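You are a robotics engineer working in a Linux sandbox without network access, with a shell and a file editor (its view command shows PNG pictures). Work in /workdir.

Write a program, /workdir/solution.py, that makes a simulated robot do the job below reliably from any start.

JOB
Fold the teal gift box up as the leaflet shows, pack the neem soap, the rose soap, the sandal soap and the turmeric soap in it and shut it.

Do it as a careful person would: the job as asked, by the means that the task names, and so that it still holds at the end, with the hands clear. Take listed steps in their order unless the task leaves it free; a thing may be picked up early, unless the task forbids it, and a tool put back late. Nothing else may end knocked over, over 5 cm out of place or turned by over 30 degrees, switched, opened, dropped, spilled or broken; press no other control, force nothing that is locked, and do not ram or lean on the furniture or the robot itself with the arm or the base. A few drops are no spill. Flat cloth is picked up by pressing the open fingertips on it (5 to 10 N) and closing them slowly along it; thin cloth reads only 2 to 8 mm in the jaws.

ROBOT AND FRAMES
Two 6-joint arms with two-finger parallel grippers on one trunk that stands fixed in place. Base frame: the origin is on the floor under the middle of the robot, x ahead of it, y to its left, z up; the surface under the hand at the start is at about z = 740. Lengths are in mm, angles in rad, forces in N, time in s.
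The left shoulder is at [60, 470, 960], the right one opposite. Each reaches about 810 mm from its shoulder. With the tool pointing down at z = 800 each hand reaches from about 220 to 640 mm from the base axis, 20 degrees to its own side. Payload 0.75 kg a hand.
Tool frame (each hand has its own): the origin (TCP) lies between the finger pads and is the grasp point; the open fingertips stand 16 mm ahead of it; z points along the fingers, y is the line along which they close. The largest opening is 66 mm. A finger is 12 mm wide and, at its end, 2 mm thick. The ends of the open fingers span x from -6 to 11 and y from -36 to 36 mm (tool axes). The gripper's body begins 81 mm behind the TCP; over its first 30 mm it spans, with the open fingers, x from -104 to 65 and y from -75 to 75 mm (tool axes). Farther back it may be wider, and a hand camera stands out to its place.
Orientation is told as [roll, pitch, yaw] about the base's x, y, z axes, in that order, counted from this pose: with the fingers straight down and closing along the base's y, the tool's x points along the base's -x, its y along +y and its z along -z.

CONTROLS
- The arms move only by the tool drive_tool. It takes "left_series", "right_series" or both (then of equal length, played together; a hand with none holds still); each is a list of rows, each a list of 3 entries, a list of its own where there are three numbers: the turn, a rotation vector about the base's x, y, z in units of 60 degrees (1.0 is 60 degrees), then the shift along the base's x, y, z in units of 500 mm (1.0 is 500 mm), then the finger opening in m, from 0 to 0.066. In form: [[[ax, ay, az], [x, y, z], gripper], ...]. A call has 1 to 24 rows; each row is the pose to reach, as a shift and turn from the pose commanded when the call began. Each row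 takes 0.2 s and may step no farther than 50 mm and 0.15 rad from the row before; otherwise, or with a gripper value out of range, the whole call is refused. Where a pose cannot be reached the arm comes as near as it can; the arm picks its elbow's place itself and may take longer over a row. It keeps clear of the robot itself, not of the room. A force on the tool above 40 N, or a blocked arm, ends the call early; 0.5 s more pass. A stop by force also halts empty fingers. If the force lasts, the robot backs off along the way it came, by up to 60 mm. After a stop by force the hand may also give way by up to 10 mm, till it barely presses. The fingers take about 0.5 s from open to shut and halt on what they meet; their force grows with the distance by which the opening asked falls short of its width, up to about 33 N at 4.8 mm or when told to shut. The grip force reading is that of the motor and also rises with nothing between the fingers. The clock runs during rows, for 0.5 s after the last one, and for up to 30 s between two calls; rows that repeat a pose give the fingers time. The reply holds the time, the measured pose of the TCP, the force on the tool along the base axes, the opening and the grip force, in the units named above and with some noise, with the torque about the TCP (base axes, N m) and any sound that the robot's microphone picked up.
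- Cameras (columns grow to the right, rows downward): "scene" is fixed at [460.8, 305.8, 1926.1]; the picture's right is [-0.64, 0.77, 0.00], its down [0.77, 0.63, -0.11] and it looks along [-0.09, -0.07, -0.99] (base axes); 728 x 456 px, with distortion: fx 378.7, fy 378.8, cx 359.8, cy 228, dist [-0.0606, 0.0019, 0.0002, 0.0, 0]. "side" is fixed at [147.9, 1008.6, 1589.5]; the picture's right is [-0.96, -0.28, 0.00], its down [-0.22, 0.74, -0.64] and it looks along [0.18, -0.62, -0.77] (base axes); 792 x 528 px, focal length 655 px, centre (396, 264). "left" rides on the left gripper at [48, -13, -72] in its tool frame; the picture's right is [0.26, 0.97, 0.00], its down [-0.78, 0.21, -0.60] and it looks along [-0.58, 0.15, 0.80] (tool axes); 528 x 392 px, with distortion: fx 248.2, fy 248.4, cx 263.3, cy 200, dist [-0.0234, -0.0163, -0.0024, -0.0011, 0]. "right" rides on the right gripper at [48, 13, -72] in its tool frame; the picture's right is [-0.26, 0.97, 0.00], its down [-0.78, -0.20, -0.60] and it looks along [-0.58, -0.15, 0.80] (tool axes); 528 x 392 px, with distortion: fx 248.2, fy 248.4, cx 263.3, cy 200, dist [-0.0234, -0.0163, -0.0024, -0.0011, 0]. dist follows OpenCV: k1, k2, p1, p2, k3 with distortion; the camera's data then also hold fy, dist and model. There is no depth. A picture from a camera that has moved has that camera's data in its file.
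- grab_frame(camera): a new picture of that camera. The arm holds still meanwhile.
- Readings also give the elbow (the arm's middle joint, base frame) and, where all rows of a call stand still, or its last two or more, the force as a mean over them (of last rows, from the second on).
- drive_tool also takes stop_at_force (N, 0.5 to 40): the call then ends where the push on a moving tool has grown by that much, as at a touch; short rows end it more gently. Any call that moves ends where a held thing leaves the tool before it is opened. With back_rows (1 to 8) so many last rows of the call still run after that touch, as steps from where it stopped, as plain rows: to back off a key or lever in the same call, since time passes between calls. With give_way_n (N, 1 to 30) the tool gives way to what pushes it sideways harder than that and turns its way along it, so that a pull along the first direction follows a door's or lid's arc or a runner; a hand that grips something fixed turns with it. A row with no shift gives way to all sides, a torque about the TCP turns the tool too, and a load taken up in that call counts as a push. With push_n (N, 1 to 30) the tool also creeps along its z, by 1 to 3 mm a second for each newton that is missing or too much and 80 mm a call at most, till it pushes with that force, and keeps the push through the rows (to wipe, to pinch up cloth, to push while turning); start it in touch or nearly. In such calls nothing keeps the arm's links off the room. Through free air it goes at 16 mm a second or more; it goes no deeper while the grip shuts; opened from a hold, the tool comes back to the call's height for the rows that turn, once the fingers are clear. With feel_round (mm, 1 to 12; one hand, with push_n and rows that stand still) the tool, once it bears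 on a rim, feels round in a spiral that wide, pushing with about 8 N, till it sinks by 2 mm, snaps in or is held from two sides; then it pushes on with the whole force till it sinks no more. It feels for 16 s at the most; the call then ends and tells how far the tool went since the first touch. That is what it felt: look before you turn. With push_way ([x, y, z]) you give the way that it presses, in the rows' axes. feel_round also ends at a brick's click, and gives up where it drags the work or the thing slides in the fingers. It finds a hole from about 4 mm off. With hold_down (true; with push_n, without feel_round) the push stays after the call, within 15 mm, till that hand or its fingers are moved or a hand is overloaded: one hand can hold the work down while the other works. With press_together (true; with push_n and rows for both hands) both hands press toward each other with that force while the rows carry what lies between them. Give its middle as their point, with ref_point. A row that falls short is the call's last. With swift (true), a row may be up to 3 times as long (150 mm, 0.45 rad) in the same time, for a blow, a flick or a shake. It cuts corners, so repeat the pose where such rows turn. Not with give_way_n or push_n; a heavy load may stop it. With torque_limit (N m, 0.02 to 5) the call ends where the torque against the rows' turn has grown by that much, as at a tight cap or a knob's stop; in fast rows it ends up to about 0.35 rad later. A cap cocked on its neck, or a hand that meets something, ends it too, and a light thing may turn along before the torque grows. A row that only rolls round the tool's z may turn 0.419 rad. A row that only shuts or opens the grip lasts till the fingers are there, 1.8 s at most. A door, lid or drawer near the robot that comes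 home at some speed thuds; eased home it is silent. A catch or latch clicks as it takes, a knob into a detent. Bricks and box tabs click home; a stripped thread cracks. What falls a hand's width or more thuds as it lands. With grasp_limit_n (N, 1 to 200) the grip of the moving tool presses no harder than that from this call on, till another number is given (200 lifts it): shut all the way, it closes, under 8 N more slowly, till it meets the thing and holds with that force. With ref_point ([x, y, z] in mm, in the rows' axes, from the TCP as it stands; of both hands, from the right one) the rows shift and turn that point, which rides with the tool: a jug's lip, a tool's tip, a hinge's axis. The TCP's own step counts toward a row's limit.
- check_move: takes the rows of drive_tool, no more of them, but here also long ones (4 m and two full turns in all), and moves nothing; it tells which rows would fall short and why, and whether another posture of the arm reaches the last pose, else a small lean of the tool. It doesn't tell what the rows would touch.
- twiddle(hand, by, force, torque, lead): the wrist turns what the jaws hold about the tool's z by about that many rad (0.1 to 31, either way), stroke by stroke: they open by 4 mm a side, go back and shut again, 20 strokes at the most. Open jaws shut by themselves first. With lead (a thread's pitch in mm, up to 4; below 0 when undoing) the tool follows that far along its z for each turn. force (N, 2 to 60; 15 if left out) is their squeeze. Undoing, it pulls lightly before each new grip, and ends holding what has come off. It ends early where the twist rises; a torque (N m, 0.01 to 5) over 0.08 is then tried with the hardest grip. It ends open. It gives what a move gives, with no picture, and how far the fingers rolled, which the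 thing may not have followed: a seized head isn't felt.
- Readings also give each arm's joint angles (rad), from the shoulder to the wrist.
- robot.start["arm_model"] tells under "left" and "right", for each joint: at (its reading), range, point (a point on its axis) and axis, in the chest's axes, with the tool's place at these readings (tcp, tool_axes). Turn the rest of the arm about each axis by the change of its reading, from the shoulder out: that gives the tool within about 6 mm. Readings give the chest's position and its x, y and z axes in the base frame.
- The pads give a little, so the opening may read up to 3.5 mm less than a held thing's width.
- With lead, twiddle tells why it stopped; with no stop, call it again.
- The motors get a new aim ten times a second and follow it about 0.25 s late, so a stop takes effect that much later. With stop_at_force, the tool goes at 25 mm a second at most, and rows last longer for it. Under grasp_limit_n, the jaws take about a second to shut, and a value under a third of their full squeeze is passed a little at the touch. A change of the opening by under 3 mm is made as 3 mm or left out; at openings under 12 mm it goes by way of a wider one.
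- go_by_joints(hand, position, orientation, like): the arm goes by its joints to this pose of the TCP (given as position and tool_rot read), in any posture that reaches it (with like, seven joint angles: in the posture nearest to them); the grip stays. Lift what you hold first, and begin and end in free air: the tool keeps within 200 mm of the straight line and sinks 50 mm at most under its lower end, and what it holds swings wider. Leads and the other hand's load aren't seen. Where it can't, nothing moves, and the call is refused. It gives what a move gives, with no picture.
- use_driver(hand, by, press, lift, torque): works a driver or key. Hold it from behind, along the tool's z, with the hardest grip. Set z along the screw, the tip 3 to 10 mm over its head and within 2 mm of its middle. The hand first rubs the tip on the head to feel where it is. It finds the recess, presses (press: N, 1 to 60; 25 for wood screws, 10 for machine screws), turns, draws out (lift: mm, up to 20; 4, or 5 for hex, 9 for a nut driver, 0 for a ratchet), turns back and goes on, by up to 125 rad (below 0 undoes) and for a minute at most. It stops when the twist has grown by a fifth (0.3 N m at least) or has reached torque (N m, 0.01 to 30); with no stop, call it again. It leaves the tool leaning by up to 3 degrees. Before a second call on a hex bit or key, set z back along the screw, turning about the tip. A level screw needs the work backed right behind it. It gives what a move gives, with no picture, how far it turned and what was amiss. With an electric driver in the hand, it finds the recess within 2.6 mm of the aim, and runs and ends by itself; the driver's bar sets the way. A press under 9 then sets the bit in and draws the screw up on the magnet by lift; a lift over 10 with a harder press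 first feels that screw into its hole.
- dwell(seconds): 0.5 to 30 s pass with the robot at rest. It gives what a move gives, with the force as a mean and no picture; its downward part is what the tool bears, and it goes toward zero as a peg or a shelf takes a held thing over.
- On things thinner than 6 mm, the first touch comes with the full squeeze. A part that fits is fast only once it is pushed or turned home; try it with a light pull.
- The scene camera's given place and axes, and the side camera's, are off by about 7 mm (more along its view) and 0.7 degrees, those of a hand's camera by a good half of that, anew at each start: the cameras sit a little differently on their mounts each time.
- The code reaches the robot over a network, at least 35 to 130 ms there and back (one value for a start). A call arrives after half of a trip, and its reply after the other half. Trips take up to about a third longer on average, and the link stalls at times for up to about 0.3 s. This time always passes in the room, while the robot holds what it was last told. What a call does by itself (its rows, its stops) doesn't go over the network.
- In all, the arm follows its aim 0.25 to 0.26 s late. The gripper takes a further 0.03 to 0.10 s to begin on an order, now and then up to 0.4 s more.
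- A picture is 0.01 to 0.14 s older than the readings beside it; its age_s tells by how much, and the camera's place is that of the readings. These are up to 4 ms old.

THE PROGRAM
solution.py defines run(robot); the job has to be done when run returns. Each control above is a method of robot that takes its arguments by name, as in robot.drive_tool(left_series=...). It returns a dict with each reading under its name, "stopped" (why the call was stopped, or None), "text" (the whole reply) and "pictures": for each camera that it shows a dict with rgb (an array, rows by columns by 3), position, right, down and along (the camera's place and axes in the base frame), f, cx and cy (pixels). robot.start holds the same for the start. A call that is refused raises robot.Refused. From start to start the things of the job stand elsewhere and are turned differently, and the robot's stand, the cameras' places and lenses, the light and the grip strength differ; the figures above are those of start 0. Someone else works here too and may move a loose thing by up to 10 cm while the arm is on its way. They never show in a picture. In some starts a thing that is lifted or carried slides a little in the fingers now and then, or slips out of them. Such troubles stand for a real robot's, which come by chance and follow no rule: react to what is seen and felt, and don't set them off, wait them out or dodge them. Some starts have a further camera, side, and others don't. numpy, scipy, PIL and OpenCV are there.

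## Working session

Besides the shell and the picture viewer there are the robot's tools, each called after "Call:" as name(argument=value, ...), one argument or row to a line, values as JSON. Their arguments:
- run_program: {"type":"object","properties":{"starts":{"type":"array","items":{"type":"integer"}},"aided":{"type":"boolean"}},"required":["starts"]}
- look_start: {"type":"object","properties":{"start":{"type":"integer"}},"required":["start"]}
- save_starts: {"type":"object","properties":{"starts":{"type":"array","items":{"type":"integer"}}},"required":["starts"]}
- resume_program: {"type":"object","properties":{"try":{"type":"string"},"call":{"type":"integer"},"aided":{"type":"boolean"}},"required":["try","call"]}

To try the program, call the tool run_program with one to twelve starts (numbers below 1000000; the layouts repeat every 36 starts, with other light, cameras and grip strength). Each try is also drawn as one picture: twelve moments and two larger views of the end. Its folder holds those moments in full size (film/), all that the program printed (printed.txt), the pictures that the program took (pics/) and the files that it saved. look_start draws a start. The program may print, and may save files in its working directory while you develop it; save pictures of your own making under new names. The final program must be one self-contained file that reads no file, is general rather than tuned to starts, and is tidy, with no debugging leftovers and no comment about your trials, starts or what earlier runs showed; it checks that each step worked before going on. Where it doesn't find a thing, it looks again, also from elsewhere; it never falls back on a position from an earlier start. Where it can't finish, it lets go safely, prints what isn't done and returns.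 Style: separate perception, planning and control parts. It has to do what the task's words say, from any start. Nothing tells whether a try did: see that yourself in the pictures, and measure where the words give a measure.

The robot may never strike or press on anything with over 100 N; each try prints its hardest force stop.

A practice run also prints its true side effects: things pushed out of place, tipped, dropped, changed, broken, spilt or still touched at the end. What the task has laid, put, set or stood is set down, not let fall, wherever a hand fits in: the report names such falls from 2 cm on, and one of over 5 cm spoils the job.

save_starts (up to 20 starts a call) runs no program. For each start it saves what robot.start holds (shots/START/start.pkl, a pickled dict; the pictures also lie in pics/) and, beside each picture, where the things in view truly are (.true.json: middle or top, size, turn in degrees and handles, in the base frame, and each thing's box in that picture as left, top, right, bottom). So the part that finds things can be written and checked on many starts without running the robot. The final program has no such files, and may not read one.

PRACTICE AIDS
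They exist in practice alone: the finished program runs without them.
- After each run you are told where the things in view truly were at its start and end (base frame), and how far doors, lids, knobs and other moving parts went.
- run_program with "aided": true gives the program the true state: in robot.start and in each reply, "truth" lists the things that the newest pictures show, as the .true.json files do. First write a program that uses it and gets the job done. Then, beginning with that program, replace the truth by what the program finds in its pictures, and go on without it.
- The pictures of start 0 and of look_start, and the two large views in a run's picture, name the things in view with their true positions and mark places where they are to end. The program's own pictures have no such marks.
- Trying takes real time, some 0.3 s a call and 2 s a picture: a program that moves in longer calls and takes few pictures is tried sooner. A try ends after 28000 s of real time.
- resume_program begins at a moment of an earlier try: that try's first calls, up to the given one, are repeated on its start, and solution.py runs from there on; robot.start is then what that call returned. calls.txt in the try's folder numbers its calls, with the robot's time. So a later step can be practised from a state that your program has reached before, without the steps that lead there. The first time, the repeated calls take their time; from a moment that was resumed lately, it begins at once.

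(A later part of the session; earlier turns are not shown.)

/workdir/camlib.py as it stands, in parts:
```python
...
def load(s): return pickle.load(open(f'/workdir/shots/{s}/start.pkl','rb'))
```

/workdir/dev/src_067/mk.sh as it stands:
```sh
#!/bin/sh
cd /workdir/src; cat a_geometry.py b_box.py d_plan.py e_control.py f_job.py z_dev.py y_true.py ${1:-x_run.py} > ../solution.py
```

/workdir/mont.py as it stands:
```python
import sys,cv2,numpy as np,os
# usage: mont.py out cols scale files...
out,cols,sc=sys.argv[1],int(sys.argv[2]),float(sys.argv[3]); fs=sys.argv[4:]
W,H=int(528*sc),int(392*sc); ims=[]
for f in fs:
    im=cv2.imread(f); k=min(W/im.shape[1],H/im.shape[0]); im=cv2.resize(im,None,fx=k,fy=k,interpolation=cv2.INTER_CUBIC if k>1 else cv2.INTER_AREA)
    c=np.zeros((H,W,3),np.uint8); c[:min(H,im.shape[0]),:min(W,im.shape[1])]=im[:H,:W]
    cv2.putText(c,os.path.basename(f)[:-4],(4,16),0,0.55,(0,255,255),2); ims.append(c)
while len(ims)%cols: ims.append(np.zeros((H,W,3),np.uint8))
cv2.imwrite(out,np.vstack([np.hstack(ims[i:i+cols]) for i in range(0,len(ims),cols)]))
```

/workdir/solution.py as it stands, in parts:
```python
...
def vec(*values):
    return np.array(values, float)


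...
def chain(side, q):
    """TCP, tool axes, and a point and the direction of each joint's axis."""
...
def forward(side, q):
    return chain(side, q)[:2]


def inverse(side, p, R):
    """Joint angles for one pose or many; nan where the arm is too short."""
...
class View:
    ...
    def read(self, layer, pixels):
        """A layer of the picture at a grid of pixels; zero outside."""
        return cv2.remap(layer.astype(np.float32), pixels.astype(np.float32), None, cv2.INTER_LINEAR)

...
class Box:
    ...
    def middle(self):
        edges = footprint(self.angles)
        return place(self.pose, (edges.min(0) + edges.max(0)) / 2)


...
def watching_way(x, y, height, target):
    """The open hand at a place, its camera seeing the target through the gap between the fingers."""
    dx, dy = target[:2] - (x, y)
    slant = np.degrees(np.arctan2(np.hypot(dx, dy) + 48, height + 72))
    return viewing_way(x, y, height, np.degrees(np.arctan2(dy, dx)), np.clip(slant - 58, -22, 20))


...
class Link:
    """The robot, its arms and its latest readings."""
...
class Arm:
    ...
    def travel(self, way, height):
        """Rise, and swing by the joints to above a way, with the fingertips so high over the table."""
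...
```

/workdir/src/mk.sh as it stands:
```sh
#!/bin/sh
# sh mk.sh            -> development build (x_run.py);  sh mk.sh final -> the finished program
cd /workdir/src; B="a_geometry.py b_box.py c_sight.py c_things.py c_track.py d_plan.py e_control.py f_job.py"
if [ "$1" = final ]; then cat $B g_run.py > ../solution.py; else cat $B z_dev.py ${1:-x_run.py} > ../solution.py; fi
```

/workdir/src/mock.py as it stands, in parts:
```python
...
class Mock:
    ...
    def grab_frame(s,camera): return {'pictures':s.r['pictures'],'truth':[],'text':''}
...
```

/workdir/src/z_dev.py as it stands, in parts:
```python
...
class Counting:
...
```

Call:
run_program(
  starts=[33,6,19],
  aided=true,
)

```text
start 33: the program ran to its end; ended at 7 s after 2 calls; force stops 0; side effects: none; picture: runs/068_start33/film.png
truly, at the start (base frame, mm): teal gift box middle [409.0, 319.0, 741.0], turned -86.0 degrees; neem soap middle [429.0, -127.0, 754.0], turned -174.0 degrees; teal gift box inside top [411.0, 319.0, 743.0], turned -86.0 degrees; rose soap middle [425.0, -43.0, 754.0], turned -179.0 degrees; sandal soap middle [325.0, -132.0, 754.0], turned 179.0 degrees; turmeric soap middle [321.0, -48.0, 754.0], turned -175.0 degrees; teal gift box front wall middle [318.0, 313.0, 741.0], turned to -0.0 degrees (shut 90.0, open 0.0); teal gift box left side middle [401.0, 445.0, 741.0], turned to 0.0 degrees (shut 90.0, open 0.0); teal gift box wall top middle [291.0, 312.0, 741.0], turned to -0.0 degrees (shut 90.0, open 0.0); teal gift box back wall middle [500.0, 325.0, 741.0], turned to -0.0 degrees (shut 90.0, open 0.0); teal gift box left front ear middle [308.0, 438.0, 741.0], turned to -0.0 degrees (shut 90.0, open 0.0); teal gift box inner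 wall middle [264.0, 310.0, 741.0], turned to -0.0 degrees (shut 90.0, open 0.0); teal gift box left back ear middle [491.0, 450.0, 741.0], turned to 0.0 degrees (shut 90.0, open 0.0); teal gift box right side middle [417.0, 194.0, 741.0], turned to 0.0 degrees (shut 90.0, open 0.0); teal gift box right front ear middle [325.0, 188.0, 741.0], turned to -0.0 degrees (shut 90.0, open 0.0); teal gift box right back ear middle [507.0, 200.0, 741.0], turned to 0.0 degrees (shut 90.0, open 0.0)
truly, at the end (base frame, mm): teal gift box middle [409.0, 319.0, 741.0], turned -86.0 degrees; neem soap middle [429.0, -127.0, 754.0], turned -174.0 degrees; teal gift box inside top [411.0, 319.0, 743.0], turned -86.0 degrees; rose soap middle [425.0, -43.0, 754.0], turned -179.0 degrees; sandal soap middle [325.0, -132.0, 754.0], turned 179.0 degrees; turmeric soap middle [321.0, -48.0, 754.0], turned -175.0 degrees; teal gift box left front ear middle [308.0, 438.0, 741.0], turned to -0.0 degrees (shut 90.0, open 0.0); teal gift box inner wall middle [264.0, 310.0, 741.0], turned to -0.0 degrees (shut 90.0, open 0.0); teal gift box wall top middle [291.0, 312.0, 741.0], turned to -0.0 degrees (shut 90.0, open 0.0); teal gift box front wall middle [318.0, 313.0, 741.0], turned to -0.0 degrees (shut 90.0, open 0.0); teal gift box left side middle [401.0, 445.0, 741.0], turned to 0.0 degrees (shut 90.0, open 0.0); guest soap tray middle [375.0, -88.0, 747.0], turned 93.0 degrees; teal gift box right front ear middle [325.0, 188.0, 741.0], turned to -0.0 degrees (shut 90.0, open 0.0); teal gift box left back ear middle [491.0, 450.0, 741.0], turned to 0.0 degrees (shut 90.0, open 0.0); teal gift box back wall middle [500.0, 325.0, 741.0], turned to -0.0 degrees (shut 90.0, open 0.0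); teal gift box right side middle [417.0, 194.0, 741.0], turned to 0.0 degrees (shut 90.0, open 0.0)
truly, parts that move: teal gift box front wall turns from 90 (shut) to 0 (open) degrees: -0 at the start, -0 to -0 on the way, -0 at the end; teal gift box left side turns from 90 (shut) to 0 (open) degrees: 0 at the start, 0 to 0 on the way, 0 at the end; teal gift box wall top turns from 90 (shut) to 0 (open) degrees: -0 at the start, -0 to -0 on the way, -0 at the end; teal gift box back wall turns from 90 (shut) to 0 (open) degrees: -0 at the start, -0 to -0 on the way, -0 at the end; teal gift box left front ear turns from 90 (shut) to 0 (open) degrees: -0 at the start, -0 to -0 on the way, -0 at the end; teal gift box inner wall turns from 90 (shut) to 0 (open) degrees: -0 at the start, -0 to -0 on the way, -0 at the end; teal gift box left back ear turns from 90 (shut) to 0 (open) degrees: 0 at the start, 0 to 0 on the way, 0 at the end; teal gift box right side turns from 90 (shut) to 0 (open) degrees: 0 at the start, 0 to 0 on the way, 0 at the end
UNFINISHED clearing the work place stopped in row 12 (right hand): the arm was blocked; the commanded pose is now the measured one

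start 6: the program ran to its end; ended at 389 s after 208 calls; force stops 0; side effects: soap dish was pushed out of place; picture: runs/068_start6/film.png
truly, at the start (base frame, mm): teal gift box middle [270.0, 233.0, 741.0], turned -90.0 degrees; neem soap middle [317.0, -147.0, 754.0], turned 54.0 degrees; teal gift box inside top [272.0, 233.0, 743.0], turned -90.0 degrees; rose soap middle [382.0, -199.0, 754.0], turned 49.0 degrees; sandal soap middle [381.0, -66.0, 754.0], turned 47.0 degrees; turmeric soap middle [447.0, -118.0, 754.0], turned 53.0 degrees; teal gift box right back ear middle [360.0, 107.0, 741.0], turned to 0.0 degrees (shut 90.0, open 0.0); guest soap tray middle [382.0, -133.0, 747.0], turned -39.0 degrees; teal gift box right side middle [270.0, 107.0, 741.0], turned to 0.0 degrees (shut 90.0, open 0.0); teal gift box back wall middle [361.0, 232.0, 741.0], turned to -0.0 degrees (shut 90.0, open 0.0); teal gift box right lid wing middle [449.0, 117.0, 741.0], turned to 0.0 degrees (shut 90.0, open 0.0); teal gift box lid middle [446.0, 232.0, 741.0], turned to -0.0 degrees (shut 90.0, open 0.0); teal gift box right front ear middle [177.0, 108.0, 741.0], turned to -0.0 degrees (shut 90.0, open 0.0); teal gift box front wall middle [179.0, 233.0, 741.0], turned to -0.0 degrees (shut 90.0, open 0.0); teal gift box wall top middle [152.0, 233.0, 741.0], turned to -0.0 degrees (shut 90.0, open 0.0); teal gift box left back ear middle [361.0, 358.0, 741.0], turned to 0.0 degrees (shut 90.0, open 0.0)
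truly, at the end (base frame, mm): teal gift box middle [361.0, -27.0, 742.0], turned -61.0 degrees; neem soap middle [535.0, -258.0, 754.0], turned 54.0 degrees; teal gift box inside top [363.0, -26.0, 743.0], turned -61.0 degrees; rose soap middle [600.0, -311.0, 754.0], turned 49.0 degrees; sandal soap middle [600.0, -177.0, 754.0], turned 47.0 degrees; turmeric soap middle [666.0, -230.0, 754.0], turned 53.0 degrees; teal gift box right front ear middle [337.0, -170.0, 765.0], turned to -23.1 degrees (shut 90.0, open 0.0); teal gift box left back ear middle [379.0, 117.0, 765.0], turned to -35.9 degrees (shut 90.0, open 0.0); box leaflet middle [520.0, 665.0, 873.0], turned -90.0 degrees
truly, parts that move: teal gift box right back ear turns from 90 (shut) to 0 (open) degrees: 0 at the start, -47.1 to 0.1 on the way, -23.1 at the end; teal gift box right side turns from 90 (shut) to 0 (open) degrees: 0 at the start, 0 to 151.4 on the way, 88.5 at the end; teal gift box back wall turns from 90 (shut) to 0 (open) degrees: -0 at the start, -0.5 to -0 on the way, -0 at the end; teal gift box right lid wing turns from 90 (shut) to 0 (open) degrees: 0 at the start, 0 to 0.1 on the way, 0.1 at the end; teal gift box lid turns from 90 (shut) to 0 (open) degrees: -0 at the start, -0 to 0.1 on the way, 0 at the end; teal gift box right front ear turns from 90 (shut) to 0 (open) degrees: -0 at the start, -47.1 to 0.6 on the way, -23.1 at the end; teal gift box front wall turns from 90 (shut) to 0 (open) degrees: -0 at the start, -0 to 0.5 on the way, 0.1 at the end; teal gift box wall top turns from 90 (shut) to 0 (open) degrees: -0 at the start, -0.1 to -0 on the way, -0.1 at the end
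DONE 208 388.9

start 19: the program ran to its end; ended at 659 s after 355 calls; force stops 5, the hardest at 40 N; side effects: soap dish was pushed out of place; picture: runs/068_start19/film.png
truly, at the start (base frame, mm): teal gift box middle [275.0, 112.0, 741.0], turned -120.0 degrees; neem soap middle [422.0, -205.0, 754.0], turned -65.0 degrees; teal gift box inside top [276.0, 111.0, 743.0], turned -120.0 degrees; rose soap middle [344.0, -236.0, 754.0], turned -70.0 degrees; sandal soap middle [461.0, -301.0, 754.0], turned -72.0 degrees; turmeric soap middle [383.0, -332.0, 754.0], turned -66.0 degrees; teal gift box back wall middle [353.0, 66.0, 741.0], turned to -0.0 degrees (shut 90.0, open 0.0); teal gift box lid middle [427.0, 23.0, 741.0], turned to -0.0 degrees (shut 90.0, open 0.0); teal gift box right back ear middle [290.0, -42.0, 741.0], turned to 0.0 degrees (shut 90.0, open 0.0); teal gift box left back ear middle [416.0, 175.0, 741.0], turned to 0.0 degrees (shut 90.0, open 0.0); teal gift box right lid wing middle [372.0, -78.0, 741.0], turned to 0.0 degrees (shut 90.0, open 0.0); teal gift box left lid wing middle [488.0, 121.0, 741.0], turned to 0.0 degrees (shut 90.0, open 0.0); teal gift box right side middle [212.0, 3.0, 741.0], turned to 0.0 degrees (shut 90.0, open 0.0); teal gift box left side middle [338.0, 220.0, 741.0], turned to 0.0 degrees (shut 90.0, open 0.0); teal gift box lid flap middle [497.0, -18.0, 741.0], turned to 0.0 degrees (shut 90.0, open 0.0); teal gift box front wall middle [197.0, 158.0, 741.0], turned to -0.0 degrees (shut 90.0, open 0.0)
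truly, at the end (base frame, mm): teal gift box middle [369.0, -51.0, 742.0], turned -66.0 degrees; neem soap middle [478.0, -285.0, 754.0], turned -66.0 degrees; teal gift box inside top [371.0, -51.0, 743.0], turned -66.0 degrees; rose soap middle [400.0, -315.0, 754.0], turned -71.0 degrees; sandal soap middle [515.0, -382.0, 754.0], turned -73.0 degrees; turmeric soap middle [437.0, -412.0, 754.0], turned -67.0 degrees; teal gift box right front ear middle [330.0, -189.0, 765.0], turned to -11.2 degrees (shut 90.0, open 0.0); guest soap tray middle [458.0, -348.0, 747.0], turned -159.0 degrees; box leaflet middle [527.0, 576.0, 873.0], turned -92.0 degrees; teal gift box right side middle [412.0, -146.0, 766.0], turned to 85.8 degrees (shut 90.0, open 0.0)
truly, parts that move: teal gift box back wall turns from 90 (shut) to 0 (open) degrees: -0 at the start, -0.2 to 0.3 on the way, -0 at the end; teal gift box lid turns from 90 (shut) to 0 (open) degrees: -0 at the start, -0 to 0.3 on the way, 0.1 at the end; teal gift box right back ear turns from 90 (shut) to 0 (open) degrees: 0 at the start, -26.8 to 0.2 on the way, -11.2 at the end; teal gift box left back ear turns from 90 (shut) to 0 (open) degrees: 0 at the start, -22.6 to 0 on the way, -6.2 at the end; teal gift box right lid wing turns from 90 (shut) to 0 (open) degrees: 0 at the start, 0 to 0.1 on the way, 0.1 at the end; teal gift box left lid wing turns from 90 (shut) to 0 (open) degrees: 0 at the start, 0 to 0 on the way, 0 at the end; teal gift box right side turns from 90 (shut) to 0 (open) degrees: 0 at the start, 0 to 145.8 on the way, 85.8 at the end; teal gift box left side turns from 90 (shut) to 0 (open) degrees: 0 at the start, 0 to 145.1 on the way, 80 at the end
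DONE 355 658.6
```

```bash
cd /workdir/runs; cat 068_start33/log.txt; cut -c1-200 068_start6/log.txt; python3 - <<'E'
import pickle,numpy as np
for s in range(36):
    st=pickle.load(open(f'/workdir/shots/{s}/start.pkl','rb')); print(s,np.int32(st['left_position']),np.int32(st['right_position']),end=' | ' if s%3!=2 else '\n')
E
```

```text
== clearing the work place
  !! 2 ['r'] stopped in row 12 (right hand): the arm was blocked; the commanded pos []
UNFINISHED stopped in row 12 (right hand): the arm was blocked; the commanded pose is now the measured one
== clearing the work place
6 t9 cal [271 232   0] e [ 1.6 -0.8  0.5] 412/0  4.9s
6 t9 cal [272 232   0] e [ 2.4 -0.6  0.5] 401/0  0.7s
21 t33 cal [271 232   0] e [ 1.2 -0.3  0.6] 413/0  0.8s
21 t33 cal [273 233   0] e [3.3 0.8 0.3] 751/5  1.5s
   errors [ -4.   1.   7.   1.   0.   3.   0.  -0.  -0.   0.   0.   0.  -0.  -2.  -1.  30.   4.   6.   1.  -3.  -0.   2.   6.   5.  13.  -7.  -2. -10. -43.  47.]
  tray [ 394. -134.  142.] None
  slide_tray [ 394. -250.  142.  610. -250.  142.]
   touch right -2.3 err [-0.1, 0.7, 0.5]
33 t67 look [273 233   0] e [3.2 0.5 0.3] 385/0  0.3s
  tray [ 614. -238.  141.] None
  slide [330.  70.   0.]
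   hover 36 left [ 2.5 -0.5  0. ] 19/4 
   touch left -1.1 err [1.0, -0.8, 0.5]
47 t88 look [326  86  -1] e [3.5 0.8 0.6] 398/2  0.4s
93 t173 cal [324  85   0] e [ 1.8 -1.   0.8] 454/2  0.8s
93 t173 cal [328  89  -1] e [5.3 3.1 0.7] 904/39  2.6s
   errors [ -5.   1.   8.   3.  -1.   2.   1.  -1.  -0.   1.  -0.  -0.   1.   0.  -3.  31.   3.   5.  -2.  -1.   2.   2.   6.   5.  15.  -3.  -6. -10. -44.  42.]
== folding the sides up
  prise left [-35. 102.] 1
   hover 96 left [ 0.1 -0.8 -0.2] 61/4 
   touch left -1.6 err [-1.2, 0.3, 0.5]
   widths 56.4 66.0
   widths 44.2 66.0
110 t205 look [329  78  -1] e [5.6 3.5 0.5] 386/3  ls=27(26) 0.7s
   OVERRIDE pose
  bend left [-35. 102.] 1
   hover 113 left [5.2 3.4 0.2] 54/1 
   touch left -0.8 err [0.1, 0.3, 0.5]
   widths 10.5 66.0
124 t233 look [329  64  -1] e [5.9 4.  0.6] 396/1  ls=76(77) 0.9s
   OVERRIDE pose
  bend left [-35. 102.] 1
   hover 127 left [5.4 3.1 0.5] 47/2 
   touch left -0.9 err [0.0, 1.0, 0.5]
   widths 14.3 66.0
138 t261 look [330  58  -1] e [5.7 3.2 1. ] 388/45  ls=89(90) lfe=-0(-36) lbe=-0(-36) 0.7s
   OVERRIDE pose
   OVERRIDE left front ear
   OVERRIDE left back ear
  carry [370. -50.  30.]
   hover 141 left [4.8 2.6 0.9] 35/2 
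   pinch 2.0 30.3
150 t284 look [375 -46  30] e [6.6 5.  0.8] 358/4  0.3s
   OVERRIDE pose
  prise right [ -35. -102.] -1
   hover 153 right [7.7 4.3 0.9] 58/8 
   touch right -2.3 err [-0.2, -0.3, 0.5]
   widths 65.6 53.7
   widths 65.6 44.9
167 t312 look [369 -37  30] e [5.5 4.  0.6] 326/5  rs=25(24) 0.7s
   OVERRIDE pose
  bend right [ -35. -102.] -1
   hover 170 right [7.  3.6 0.7] 40/1 
   touch right -1.7 err [-0.3, -0.1, 0.5]
   widths 65.6 46.6
181 t336 look [369 -35  29] e [6.2 4.2 0.6] 296/3  rs=46(47) 0.8s
   OVERRIDE pose
  bend right [ -35. -102.] -1
   hover 184 right [7.6 3.5 0.6] 45/0 
   touch right -1.4 err [0.5, 0.2, 0.5]
   widths 65.6 13.9
194 t362 look [368 -30  29] e [6.1 4.5 0.4] 373/4  rs=80(83) rfe=-0(-7) 0.8s
   OVERRIDE pose
  bend right [ -35. -102.] -1
   hover 197 right [ 6.6  6.1 -0.1] 43/1 
   touch right -1.8 err [1.9, 1.4, 0.5]
   widths 65.6 15.6
208 t389 look [367 -22  29] e [6.3 4.9 0.5] 368/32  rs=86 rfe=-0(-23) 0.7s
   OVERRIDE pose
   OVERRIDE right front ear
0 [ 329  128 1029] [ 312 -166 1059] | 1 [ 332  122 1030] [ 358 -215 1051] | 2 [ 402  305 1013] [ 338 -104 1003]
3 [ 308  174 1063] [ 357 -678 1033] | 4 [339  99 996] [ 358 -215 1065] | 5 [ 351   46 1028] [ 390 -265 1055]
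6 [ 319  154 1058] [ 325 -139 1059] | 7 [ 289   24 1062] [ 405 -290 1039] | 8 [ 344   84 1039] [ 324 -143 1052]
9 [ 353   19 1000] [ 351 -308 1007] | 10 [289  -9 945] [ 361 -427  995] | 11 [391 145 947] [ 319 -152 1053]
12 [ 323  143 1055] [ 310 -171 1078] | 13 [ 381  276 1053] [343 -86 989] | 14 [ 327  136 1017] [ 369 -195  994]
15 [ 331  124 1026] [ 386 -223 1026] | 16 [ 373  187 1006] [ 285  -51 1065] | 17 [ 341   96 1011] [ 409 -233  986]
18 [ 363  207 1005] [ 328 -131 1007] | 19 [347  65 974] [ 344 -238 1037] | 20 [ 347   66 1003] [ 339 -244 1021]
21 [ 289   23 1051] [ 431 -298 1002] | 22 [ 272  100 1066] [ 438 -271  977] | 23 [ 321  149 1056] [ 324 -139  998]
24 [ 275   93 1062] [ 353 -223 1025] | 25 [289   7 945] [ 424 -396 1002] | 26 [ 278   80 1066] [ 364 -205 1036]
27 [ 329  130 1039] [ 328 -133 1017] | 28 [376 182 974] [ 325 -140 1043] | 29 [ 318  155 1041] [ 342  -91 1023]
30 [ 337  108 1033] [ 365 -203 1015] | 31 [ 330  127 1049] [ 376 -181  981] | 32 [ 365  203 1051] [ 330 -126  987]
33 [ 391  343 1029] [ 287  -39 1068] | 34 [ 322  147 1039] [ 337 -106  978] | 35 [347  65 971] [ 308 -173 1076]
```

View /workdir/runs/068_start33/film.png

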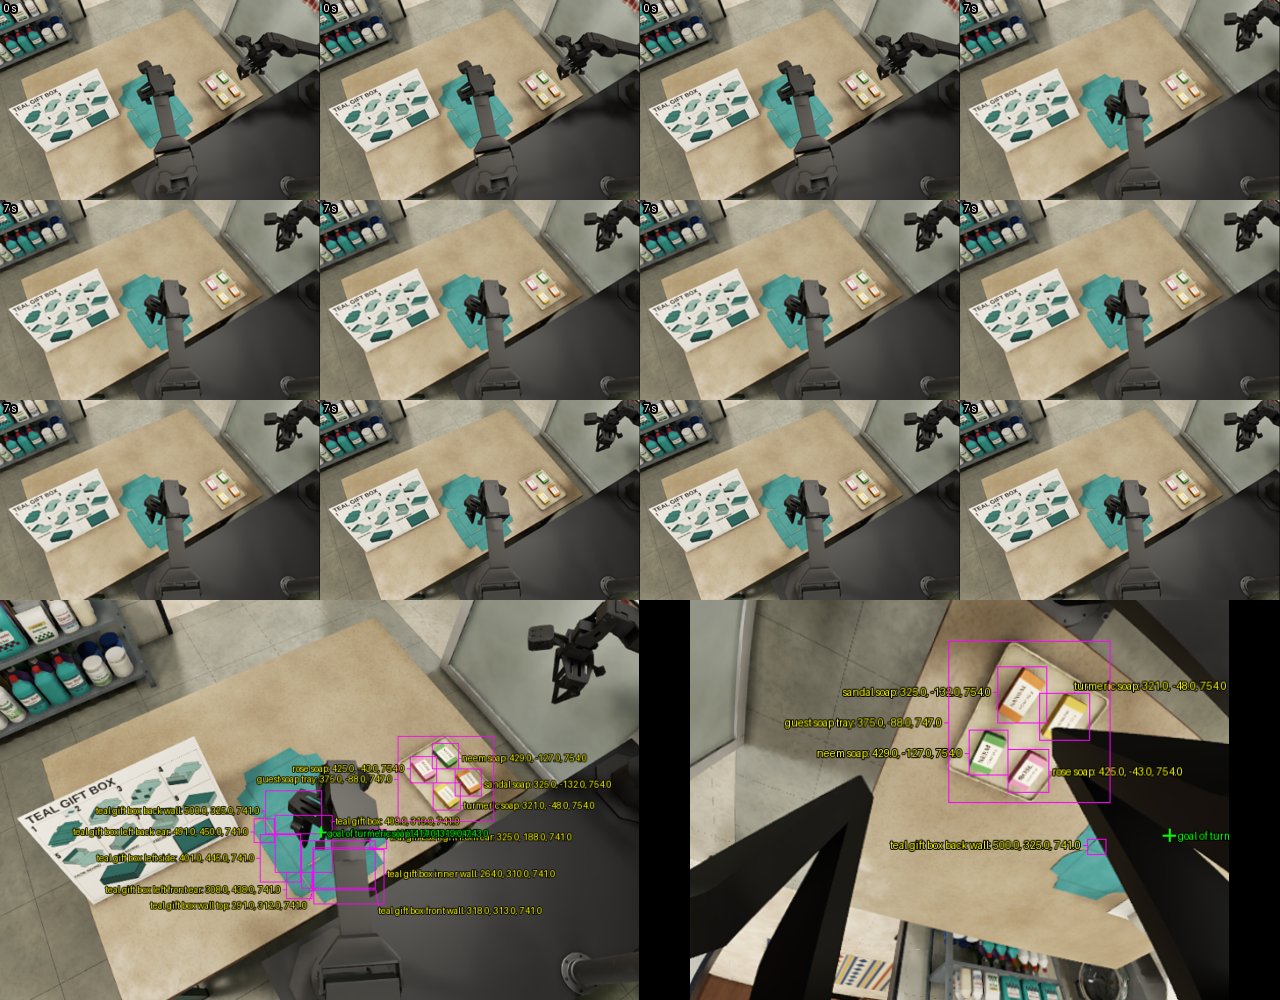

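```bash
cd /workdir; ls shots/33/pics runs/068_start33/film runs/068_start33/pics | head -40; python3 mont.py /tmp/m.png 3 1.0 shots/33/pics/*scene.png shots/33/pics/*side.png shots/33/pics/*right.png shots/3/pics/*scene.png shots/3/pics/*side.png shots/3/pics/*right.png; cat runs/068_start33/calls.txt; cat runs/068_start33/printed.txt
```

```text
runs/068_start33/film:
00_0s.png
01_0s.png
02_0s.png
03_7s.png
04_7s.png
05_7s.png
06_7s.png
07_7s.png
08_7s.png
09_7s.png
10_7s.png
11_7s.png

runs/068_start33/pics:
000_left.json
000_left.png
000_right.json
000_right.png
000_scene.json
000_scene.png
000_side.json
000_side.png

shots/33/pics:
000_left.json
000_left.png
000_left.true.json
000_right.json
000_right.png
000_right.true.json
000_scene.json
000_scene.png
000_scene.true.json
000_side.json
000_side.png
000_side.true.json
1 3.8 s drive_tool
2 6.6 s drive_tool
UNFINISHED clearing the work place stopped in row 12 (right hand): the arm was blocked; the commanded pose is now the measured one
```

View /tmp/m.png

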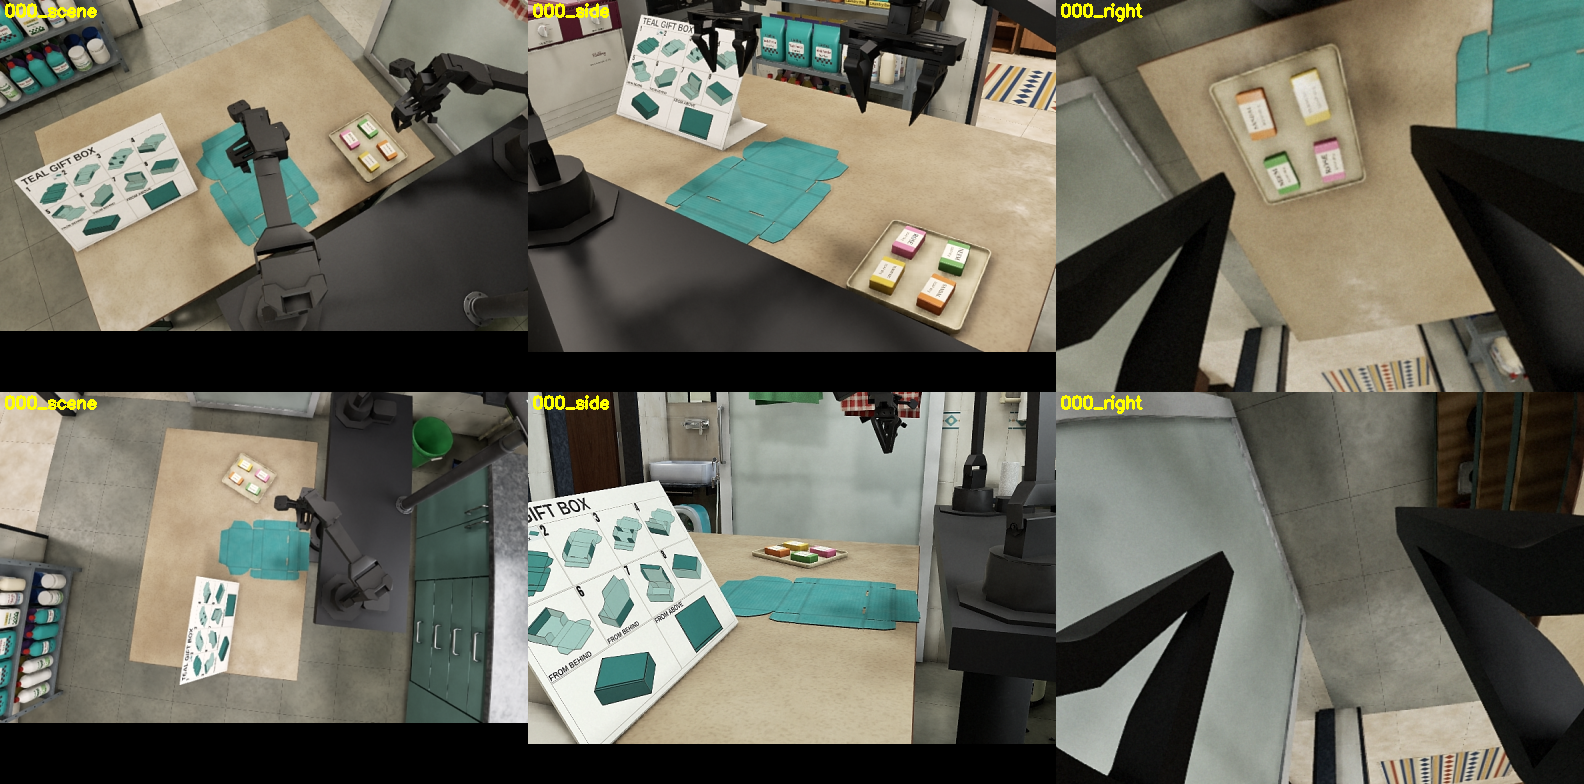

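```bash
cd /workdir; cat > dev/q1.py <<'E'
import pickle
exec(open('/workdir/runs/068_start33/solution.py').read())
np.set_printoptions(precision=2)
st=pickle.load(open('/workdir/shots/33/start.pkl','rb'))
class R:
    start=st
    def drive_tool(s,**k):
        print(len(k['right_series'])); p0,R0=forward('right',L.arms['right'].commanded)
        for a,d,g in k['right_series']:
            p=p0+vec(*d)*500; RR=Rotation.from_rotvec(vec(*a)*np.pi/3).as_matrix()@R0; q=inverse('right',p,RR); print(np.int32(p),q,np.int32(chain('right',q)[2][2]),np.int32(chain('right',q)[2][3]))
        return dict(st,text='')
L=Link(R()); L.arms['right'].travel(watching_way(270,-400,340,Box().middle()),170)
print(st['right_joint angles'])
E
python3 dev/q1.py; cut -c1-190 runs/068_start19/log.txt | grep -v OVERR
```

```text
18
[ 286  -41 1082] [1.08 0.49 0.8  0.   1.84 1.08] [ 150 -299 1197] [ 284  -44 1282]
[ 299  -67 1094] [ 1.04  0.41  0.88 -0.    1.83  0.95] [ 149 -319 1210] [ 296  -71 1294]
[ 310  -90 1101] [ 0.99  0.35  0.95 -0.    1.81  0.82] [ 147 -336 1220] [ 306  -94 1300]
[ 319 -115 1106] [ 0.94  0.3   1.02 -0.01  1.8   0.69] [ 144 -353 1229] [ 315 -118 1306]
[ 325 -139 1111] [ 0.9   0.24  1.09 -0.01  1.79  0.56] [ 140 -369 1237] [ 321 -142 1310]
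[ 330 -164 1114] [ 0.85  0.18  1.16 -0.01  1.78  0.43] [ 133 -385 1244] [ 326 -166 1314]
[ 333 -189 1116] [ 0.8   0.12  1.23 -0.01  1.77  0.3 ] [ 125 -401 1250] [ 328 -190 1316]
[ 334 -213 1118] [ 0.76  0.06  1.3  -0.01  1.76  0.17] [ 116 -416 1255] [ 329 -214 1317]
[ 333 -238 1118] [ 0.71  0.    1.37 -0.02  1.75  0.04] [ 105 -430 1259] [ 328 -238 1318]
[ 330 -261 1118] [ 0.67 -0.06  1.44 -0.02  1.74 -0.09] [  93 -443 1262] [ 325 -261 1317]
[ 325 -284 1116] [ 0.62 -0.11  1.51 -0.02  1.73 -0.22] [  80 -455 1264] [ 320 -283 1316]
[ 319 -307 1113] [ 0.57 -0.17  1.58 -0.02  1.72 -0.34] [  65 -466 1265] [ 314 -305 1313]
[ 311 -328 1109] [ 0.53 -0.23  1.66 -0.02  1.7  -0.47] [  50 -475 1265] [ 307 -325 1309]
[ 302 -348 1104] [ 0.48 -0.29  1.73 -0.02  1.69 -0.6 ] [  34 -483 1264] [ 298 -345 1304]
[ 291 -367 1099] [ 0.44 -0.35  1.8  -0.03  1.68 -0.73] [  17 -489 1262] [ 287 -363 1298]
[ 280 -385 1092] [ 0.39 -0.41  1.87 -0.03  1.67 -0.86] [   0 -494 1259] [ 276 -381 1291]
[ 267 -401 1084] [ 0.34 -0.47  1.94 -0.03  1.66 -0.99] [ -16 -497 1254] [ 264 -396 1283]
[ 267 -401 1084] [ 0.34 -0.47  1.94 -0.03  1.66 -0.99] [ -16 -497 1254] [ 264 -396 1283]
[1.086, 0.517, 0.0, 0.796, 0.0, 1.845, 1.084]
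== clearing the work place
6 t8 cal [276 112 -30] e [1.2 0.4 0.1] 370/2  4.8s
6 t8 cal [274 112 -30] e [-0.6  0.9  0.1] 372/2  0.5s
21 t33 cal [279 112 -30] e [ 4.7  0.4 -0. ] 426/1  0.8s
21 t33 cal [279 110 -30] e [ 4.2 -1.  -0. ] 713/7  1.2s
   errors [  1.  -1.   5.  -1.   1.  -2.  -0.  -0.   0.   0.   0.  -0.   2.   3.   2.  -0.  -8. -24.   1.  -1.   0.  -2.  -0.  -0.  -7.   2.  -5.  25.  -8.  22.]
  tray [ 402. -270.   22.] [ 0. -0.  0.]
  slide_tray [ 402. -350.   22.  460. -350.   22.]
   touch right -0.5 err [0.9, 0.3, 0.5]
31 t60 look [279 110 -30] e [ 4.2 -1.1 -0. ] 428/1  0.3s
  tray [ 460. -348.   20.] [ 2. -0. -1.]
  slide [340.  40. -30.]
   hover 34 left [ 4.  -2.3  0.5] 11/0 
   touch left -0.6 err [0.2, -0.5, 0.5]
44 t79 look [335  44 -30] e [ 3.8  0.3 -0.2] 393/3  0.3s
90 t164 cal [331  47 -30] e [-0.8  3.2  0.1] 462/3  0.8s
90 t164 cal [329  47 -29] e [-2.5  3.4  0.8] 996/52  3.2s
   errors [  2.  -0.   9.  -0.   7. -15.  -2.   1.   0. -14.  -1.  -1.  13.  -0.  19.  -3.  -1. -28.  -1.  -2.   1.  -5.   0.   1.   8.   4. -12.  23.  -1.  21.]
== folding the sides up
  prise left [-35. 102.] 1
   hover 93 left [-3.   0.1 -0.3] 61/4 
   touch left 2.4 err [-1.6, 1.0, 0.5]
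   widths 60.8 66.0
   widths 44.5 66.0
107 t196 look [321  40 -30] e [-1.8  3.4  1. ] 424/3  ls=23(24) 0.7s
  bend left [-35. 102.] 1
   hover 110 left [-2.5 -0.5 -0.3] 56/2 
   touch left 2.3 err [-0.2, -0.2, 0.5]
   widths 46.5 66.0
121 t219 look [317  34 -30] e [-2.2  3.1  1. ] 399/4  ls=38(39) 0.8s
  bend left [-35. 102.] 1
   hover 124 left [-2.6 -0.2 -0.3] 57/0 
   touch left 2.1 err [2.0, -1.1, 0.5]
   widths 12.0 66.0
135 t245 look [314  27 -31] e [-2.1  2.9  0.8] 367/3  ls=81(80) 0.6s
  bend left [-35. 102.] 1
   hover 138 left [-2.6 -0.1 -0.3] 33/2 
   touch left 1.6 err [0.6, 0.2, 0.5]
  !! 142 ['l'] stopped in row 21 (left hand): the force on the tool passed its limit  []
   blocked in bend stopped in row 21 (left hand): the force on the tool passed its limit at 40 N (the readings are from after the stop); the commanded pose is now the measured one
  free_hands
147 t266 look [302 -13 -24] e [-1.2  2.7  1.4] 355/2  ls=82 lfe=0(-6) 0.9s
  carry [370. -50.  25.]
   hover 150 left [-1.5 -1.4 -0.2] 17/0 
   pinch 1.8 32.7
160 t292 look [367 -46  24] e [-1.7  4.7  0.9] 328/3  0.3s
  prise right [ -35. -102.] 1
   hover 164 right [-2.7  4.   0.4] 35/5 
   touch right -2.0 err [-0.6, -0.8, 0.5]
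   widths 65.5 48.5
177 t318 look [367 -43  24] e [-1.   5.3  1.1] 356/2  rs=0(0) 0.9s
  prise right [ -35. -102.] 1
   hover 181 right [-0.2  3.1 -0.2] 21/6 
   touch right -2.1 err [2.2, -0.6, 0.5]
   widths 65.5 53.0
   widths 65.5 20.8
195 t354 look [367 -35  21] e [-0.9  5.   1. ] 372/1  rs=5(5) 0.8s
  prise right [ -35. -102.] 1
   hover 199 right [-0.1  3.5 -0.1] 17/3 
   touch right -0.9 err [1.9, 2.2, 0.5]
   widths 65.5 55.8
   widths 65.5 44.2
214 t390 look [366 -32  20] e [-1.2  4.7  0.9] 325/2  rs=26(26) 0.8s
  bend right [ -35. -102.] 1
   hover 218 right [-0.7  4.1  0.2] 23/1 
   touch right -0.6 err [1.1, 1.7, 0.5]
  !! 222 ['r'] stopped in row 16 (right hand): the force on the tool passed its limit []
   blocked in bend stopped in row 16 (right hand): the force on the tool passed its limit at 40 N (the readings are from after the stop); the commanded pose is now the measured one
  free_hands
228 t416 look [367 -18  18] e [-0.7  5.1  1.2] 302/2  rs=32(32) 0.8s
  carry [370. -50.  25.]
   hover 231 left [ 0.1 -2.  -0.2] 6/29 
   pinch 1.8 33.3
240 t439 look [365 -46  23] e [-0.9  5.4  0.9] 294/3  0.4s
  bend right [ -35. -102.] -1
   hover 243 right [0.8 5.5 0.8] 37/2 
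   touch right -0.9 err [0.1, -0.4, 0.5]
  !! 247 ['r'] stopped in row 14 (right hand): the force on the tool passed its limit []
   blocked in bend stopped in row 14 (right hand): the force on the tool passed its limit at 40 N (the readings are from after the stop); the commanded pose is now the measured one
  free_hands
252 t458 look [364 -32  22] e [-0.5  5.3  0.9] 318/2  rs=36(36) 0.5s
  bend right [ -35. -102.] 1
   hover 256 right [-0.2  4.1  0.1] 20/1 
   touch right -0.8 err [1.5, -0.2, 0.5]
   widths 65.5 11.8
268 t492 look [363 -26  21] e [-0.2  5.4  1.1] 342/2  rs=72(73) 0.7s
  bend right [ -35. -102.] 1
   hover 272 right [0.8 4.2 0.1] 22/2 
   touch right -0.9 err [2.1, 0.6, 0.5]
  !! 277 [] stopped (right hand): the force on the tool passed its limit at 40 N ( []
   widths 65.5 15.0
284 t522 look [365 -16  20] e [-0.5  5.2  1.2] 327/0  rs=78(79) 0.9s
  carry [370. -50.  25.]
   hover 287 right [ 2.3 -0.   0.1] 5/24 
   pinch 2.0 33.0
296 t542 look [373 -49  24] e [-0.4  4.7  1.3] 343/4  0.3s
  bend right [ -35. -102.] 1
   hover 300 right [0.2 2.3 0.4] 14/2 
   touch right -0.8 err [1.2, -1.2, 0.5]
   widths 65.5 14.5
313 t578 look [368 -32  23] e [-0.3  4.5  0.9] 361/2  rs=80(81) 0.8s
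  bend right [ -35. -102.] 1
   hover 317 right [1.  0.8 0.2] 16/5 
   touch right -0.8 err [0.0, 0.3, 0.5]
  !! 321 ['r'] stopped in row 21 (right hand): the force on the tool passed its limit []
   blocked in bend stopped in row 21 (right hand): the force on the tool passed its limit at 40 N (the readings are from after the stop); the commanded pose is now the measured one
  free_hands
327 t605 look [365   3  17] e [-1.4  4.6  0.8] 348/1  rs=81 0.8s
  carry [370. -50.  25.]
   hover 330 right [1.3 3.5 1.2] 26/4 
   pinch 1.8 33.2
339 t624 look [370 -51  25] e [-0.9  4.7  1.3] 338/3  0.2s
  bend right [ -35. -102.] 1
   hover 343 right [-0.3  3.4  0.1] 21/11 
   touch right -0.9 err [1.1, 1.3, 0.5]
   widths 65.5 16.2
355 t659 look [368 -46  25] e [-0.2  4.7  1. ] 320/4  rs=85(86) rfe=0(-11) 0.7s
```

```bash
cd /workdir/src; cat > x_run.py <<'E'
def run(robot):
    robot.start['pictures'] = pickle.load(open('/workdir/shots/33/start.pkl', 'rb'))['pictures']
    link = Link(Counting(robot)); arm = link.arms['right']
    for k in range(2):
        try: arm.travel(watching_way(270, -400, 340, Box().middle()), 170); print('fine'); break
        except Blocked as why: print([l for l in link.readings['text'].split('\n') if 'left' not in l and 'chest' not in l])
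    for c in ('side', 'scene'): robot.grab_frame(camera=c)
E
sh mk.sh
```

```text
(no output)
```

Call:
resume_program(
  try="068_start33",
  call=1,
)

```text
start 33: the program ran to its end; ended at 8 s after 4 calls; force stops 0; side effects: none; picture: runs/069_start33/film.png
truly, at the start (base frame, mm): teal gift box middle [409.0, 319.0, 741.0], turned -86.0 degrees; neem soap middle [429.0, -127.0, 754.0], turned -174.0 degrees; teal gift box inside top [411.0, 319.0, 743.0], turned -86.0 degrees; rose soap middle [425.0, -43.0, 754.0], turned -179.0 degrees; sandal soap middle [325.0, -132.0, 754.0], turned 179.0 degrees; turmeric soap middle [321.0, -48.0, 754.0], turned -175.0 degrees; teal gift box front wall middle [318.0, 313.0, 741.0], turned to -0.0 degrees (shut 90.0, open 0.0); teal gift box left side middle [401.0, 445.0, 741.0], turned to 0.0 degrees (shut 90.0, open 0.0); teal gift box wall top middle [291.0, 312.0, 741.0], turned to -0.0 degrees (shut 90.0, open 0.0); teal gift box back wall middle [500.0, 325.0, 741.0], turned to -0.0 degrees (shut 90.0, open 0.0); teal gift box left front ear middle [308.0, 438.0, 741.0], turned to -0.0 degrees (shut 90.0, open 0.0); teal gift box inner wall middle [264.0, 310.0, 741.0], turned to -0.0 degrees (shut 90.0, open 0.0); teal gift box left back ear middle [491.0, 450.0, 741.0], turned to 0.0 degrees (shut 90.0, open 0.0); teal gift box right side middle [417.0, 194.0, 741.0], turned to 0.0 degrees (shut 90.0, open 0.0); teal gift box right front ear middle [325.0, 188.0, 741.0], turned to -0.0 degrees (shut 90.0, open 0.0); teal gift box right back ear middle [507.0, 200.0, 741.0], turned to 0.0 degrees (shut 90.0, open 0.0)
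truly, at the end (base frame, mm): teal gift box middle [409.0, 319.0, 741.0], turned -86.0 degrees; neem soap middle [429.0, -127.0, 754.0], turned -174.0 degrees; teal gift box inside top [411.0, 319.0, 743.0], turned -86.0 degrees; rose soap middle [425.0, -43.0, 754.0], turned -179.0 degrees; sandal soap middle [325.0, -132.0, 754.0], turned 179.0 degrees; turmeric soap middle [321.0, -48.0, 754.0], turned -175.0 degrees; teal gift box left front ear middle [308.0, 438.0, 741.0], turned to -0.0 degrees (shut 90.0, open 0.0); teal gift box inner wall middle [264.0, 310.0, 741.0], turned to -0.0 degrees (shut 90.0, open 0.0); teal gift box wall top middle [291.0, 312.0, 741.0], turned to -0.0 degrees (shut 90.0, open 0.0); teal gift box front wall middle [318.0, 313.0, 741.0], turned to -0.0 degrees (shut 90.0, open 0.0); teal gift box left side middle [401.0, 445.0, 741.0], turned to 0.0 degrees (shut 90.0, open 0.0); teal gift box right front ear middle [325.0, 188.0, 741.0], turned to -0.0 degrees (shut 90.0, open 0.0); guest soap tray middle [375.0, -88.0, 747.0], turned 93.0 degrees; teal gift box left back ear middle [491.0, 450.0, 741.0], turned to 0.0 degrees (shut 90.0, open 0.0); teal gift box back wall middle [500.0, 325.0, 741.0], turned to -0.0 degrees (shut 90.0, open 0.0); teal gift box right side middle [417.0, 194.0, 741.0], turned to 0.0 degrees (shut 90.0, open 0.0)
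truly, parts that move: teal gift box front wall turns from 90 (shut) to 0 (open) degrees: -0 at the start, -0 to -0 on the way, -0 at the end; teal gift box left side turns from 90 (shut) to 0 (open) degrees: 0 at the start, 0 to 0 on the way, 0 at the end; teal gift box wall top turns from 90 (shut) to 0 (open) degrees: -0 at the start, -0 to -0 on the way, -0 at the end; teal gift box back wall turns from 90 (shut) to 0 (open) degrees: -0 at the start, -0 to -0 on the way, -0 at the end; teal gift box left front ear turns from 90 (shut) to 0 (open) degrees: -0 at the start, -0 to -0 on the way, -0 at the end; teal gift box inner wall turns from 90 (shut) to 0 (open) degrees: -0 at the start, -0 to -0 on the way, -0 at the end; teal gift box left back ear turns from 90 (shut) to 0 (open) degrees: 0 at the start, 0 to 0 on the way, 0 at the end; teal gift box right side turns from 90 (shut) to 0 (open) degrees: 0 at the start, 0 to 0 on the way, 0 at the end
['time: 6.6', 'right_position: [332.7, -245.6, 1100.5]', 'right_tool_rot: [-0.024, 0.029, 0.719]', 'right_force: [-11.1, -12.5, -13.1]', 'right_moment: [0.29, -0.24, 0.07]', 'right_width: 65.9', 'right_grip_force: 0.0', 'right_joint angles: [0.702, 0.007, 0.0, 1.428, -0.024, 1.737, -0.021]', 'right_elbow: [106.9, -429.9, 1259.9]', "right joints allow a turn about the tool's z of: [2.967, -2.967]", 'the right forearm leant on something, up to 12 N', 'stops so far: 1', 'stopped in row 12 (right hand): the arm was blocked; the commanded pose is now the measured one']
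['time: 8.2', 'right_position: [323.2, -288.3, 1092.2]', 'right_tool_rot: [-0.007, 0.056, 0.906]', 'right_force: [-10.7, -9.0, -11.4]', 'right_moment: [0.25, -0.2, 0.02]', 'right_width: 65.9', 'right_grip_force: 0.0', 'right_joint angles: [0.618, -0.093, 0.0, 1.571, -0.024, 1.716, -0.291]', 'right_elbow: [85.9, -451.9, 1263.9]', "right joints allow a turn about the tool's z of: [3.316, -2.618]", 'the right forearm leant on something, up to 24 N', 'stops so far: 2', 'stopped in row 6 (right hand): the arm was blocked; the commanded pose is now the measured one']
```

```bash
cd /workdir; ls runs/069_start33/pics; python3 mont.py /tmp/m.png 2 1.45 runs/069_start33/pics/00[1-9]*side.png runs/069_start33/pics/00[1-9]*scene.png shots/3/pics/*side.png shots/2/pics/*side.png; python3 - <<'E'
import pickle,numpy as np
for s in range(36):
    st=pickle.load(open(f'/workdir/shots/{s}/start.pkl','rb'))
    if 'side' in st['pictures']: c=st['pictures']['side']; print(s,np.int32(c['position']),np.round(c['along'],1),end=' | ')
E
```

```text
005_side.json
005_side.png
006_scene.json
006_scene.png
0 [ 147 1008 1589] [ 0.2 -0.6 -0.8] | 1 [ -13 1141 1240] [ 0.4 -0.8 -0.4] | 2 [  24 1189 1245] [ 0.4 -0.8 -0.4] | 3 [ 238 1256 1090] [ 0.2 -0.9 -0.3] | 4 [-206 -573 1285] [ 0.7  0.6 -0.4] | 5 [  87 1151 1085] [ 0.4 -0.9 -0.3] | 6 [1477 -182 1344] [-0.9  0.3 -0.4] | 7 [ -40 1047 1244] [ 0.5 -0.8 -0.4] | 8 [ -34 1110 1236] [ 0.4 -0.8 -0.4] | 9 [ 100 1028 1274] [ 0.3 -0.8 -0.5] | 10 [ -34   -7 1889] [ 0.3  0.  -0.9] | 11 [-204 -517 1233] [ 0.6  0.7 -0.4] | 12 [ 134 1100 1258] [ 0.3 -0.8 -0.5] | 13 [  47 1217 1256] [ 0.3 -0.8 -0.4] | 14 [   5 1127 1182] [ 0.5 -0.8 -0.3] | 15 [ -96  998 1309] [ 0.5 -0.7 -0.5] | 16 [ 179 1251 1193] [ 0.2 -0.9 -0.4] | 17 [ 132 1100 1139] [ 0.3 -0.9 -0.3] | 18 [ -49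  197 1812] [ 0.3  0.  -0.9] | 19 [ 130 1113 1298] [ 0.2 -0.8 -0.5] | 20 [ 109 1188 1106] [ 0.3 -0.9 -0.3] | 21 [-205 -527 1308] [ 0.7  0.6 -0.5] | 22 [ 237 1198 1081] [ 0.2 -0.9 -0.3] | 23 [ -82 -409 1332] [ 0.5  0.7 -0.5] | 24 [-132 -495 1289] [ 0.6  0.6 -0.5] | 25 [ -42 1018 1250] [ 0.5 -0.8 -0.4] | 26 [  83 1130 1064] [ 0.4 -0.9 -0.2] | 27 [ -38 1122 1209] [ 0.5 -0.8 -0.4] | 28 [ 102 1079 1285] [ 0.4 -0.8 -0.5] | 29 [ 196 1201 1076] [ 0.2 -0.9 -0.3] | 30 [ 121 1152 1089] [ 0.3 -0.9 -0.3] | 31 [-120 -217 1615] [ 0.5  0.4 -0.8] | 32 [  26  951 1577] [ 0.3 -0.6 -0.7] | 33 [-277 -261 1313] [ 0.7  0.5 -0.5] | 34 [ 174 1195 1091] [ 0.3 -0.9 -0.3] | 35 [ -20 1124 1108] [ 0.4 -0.9 -0.3] | 
```

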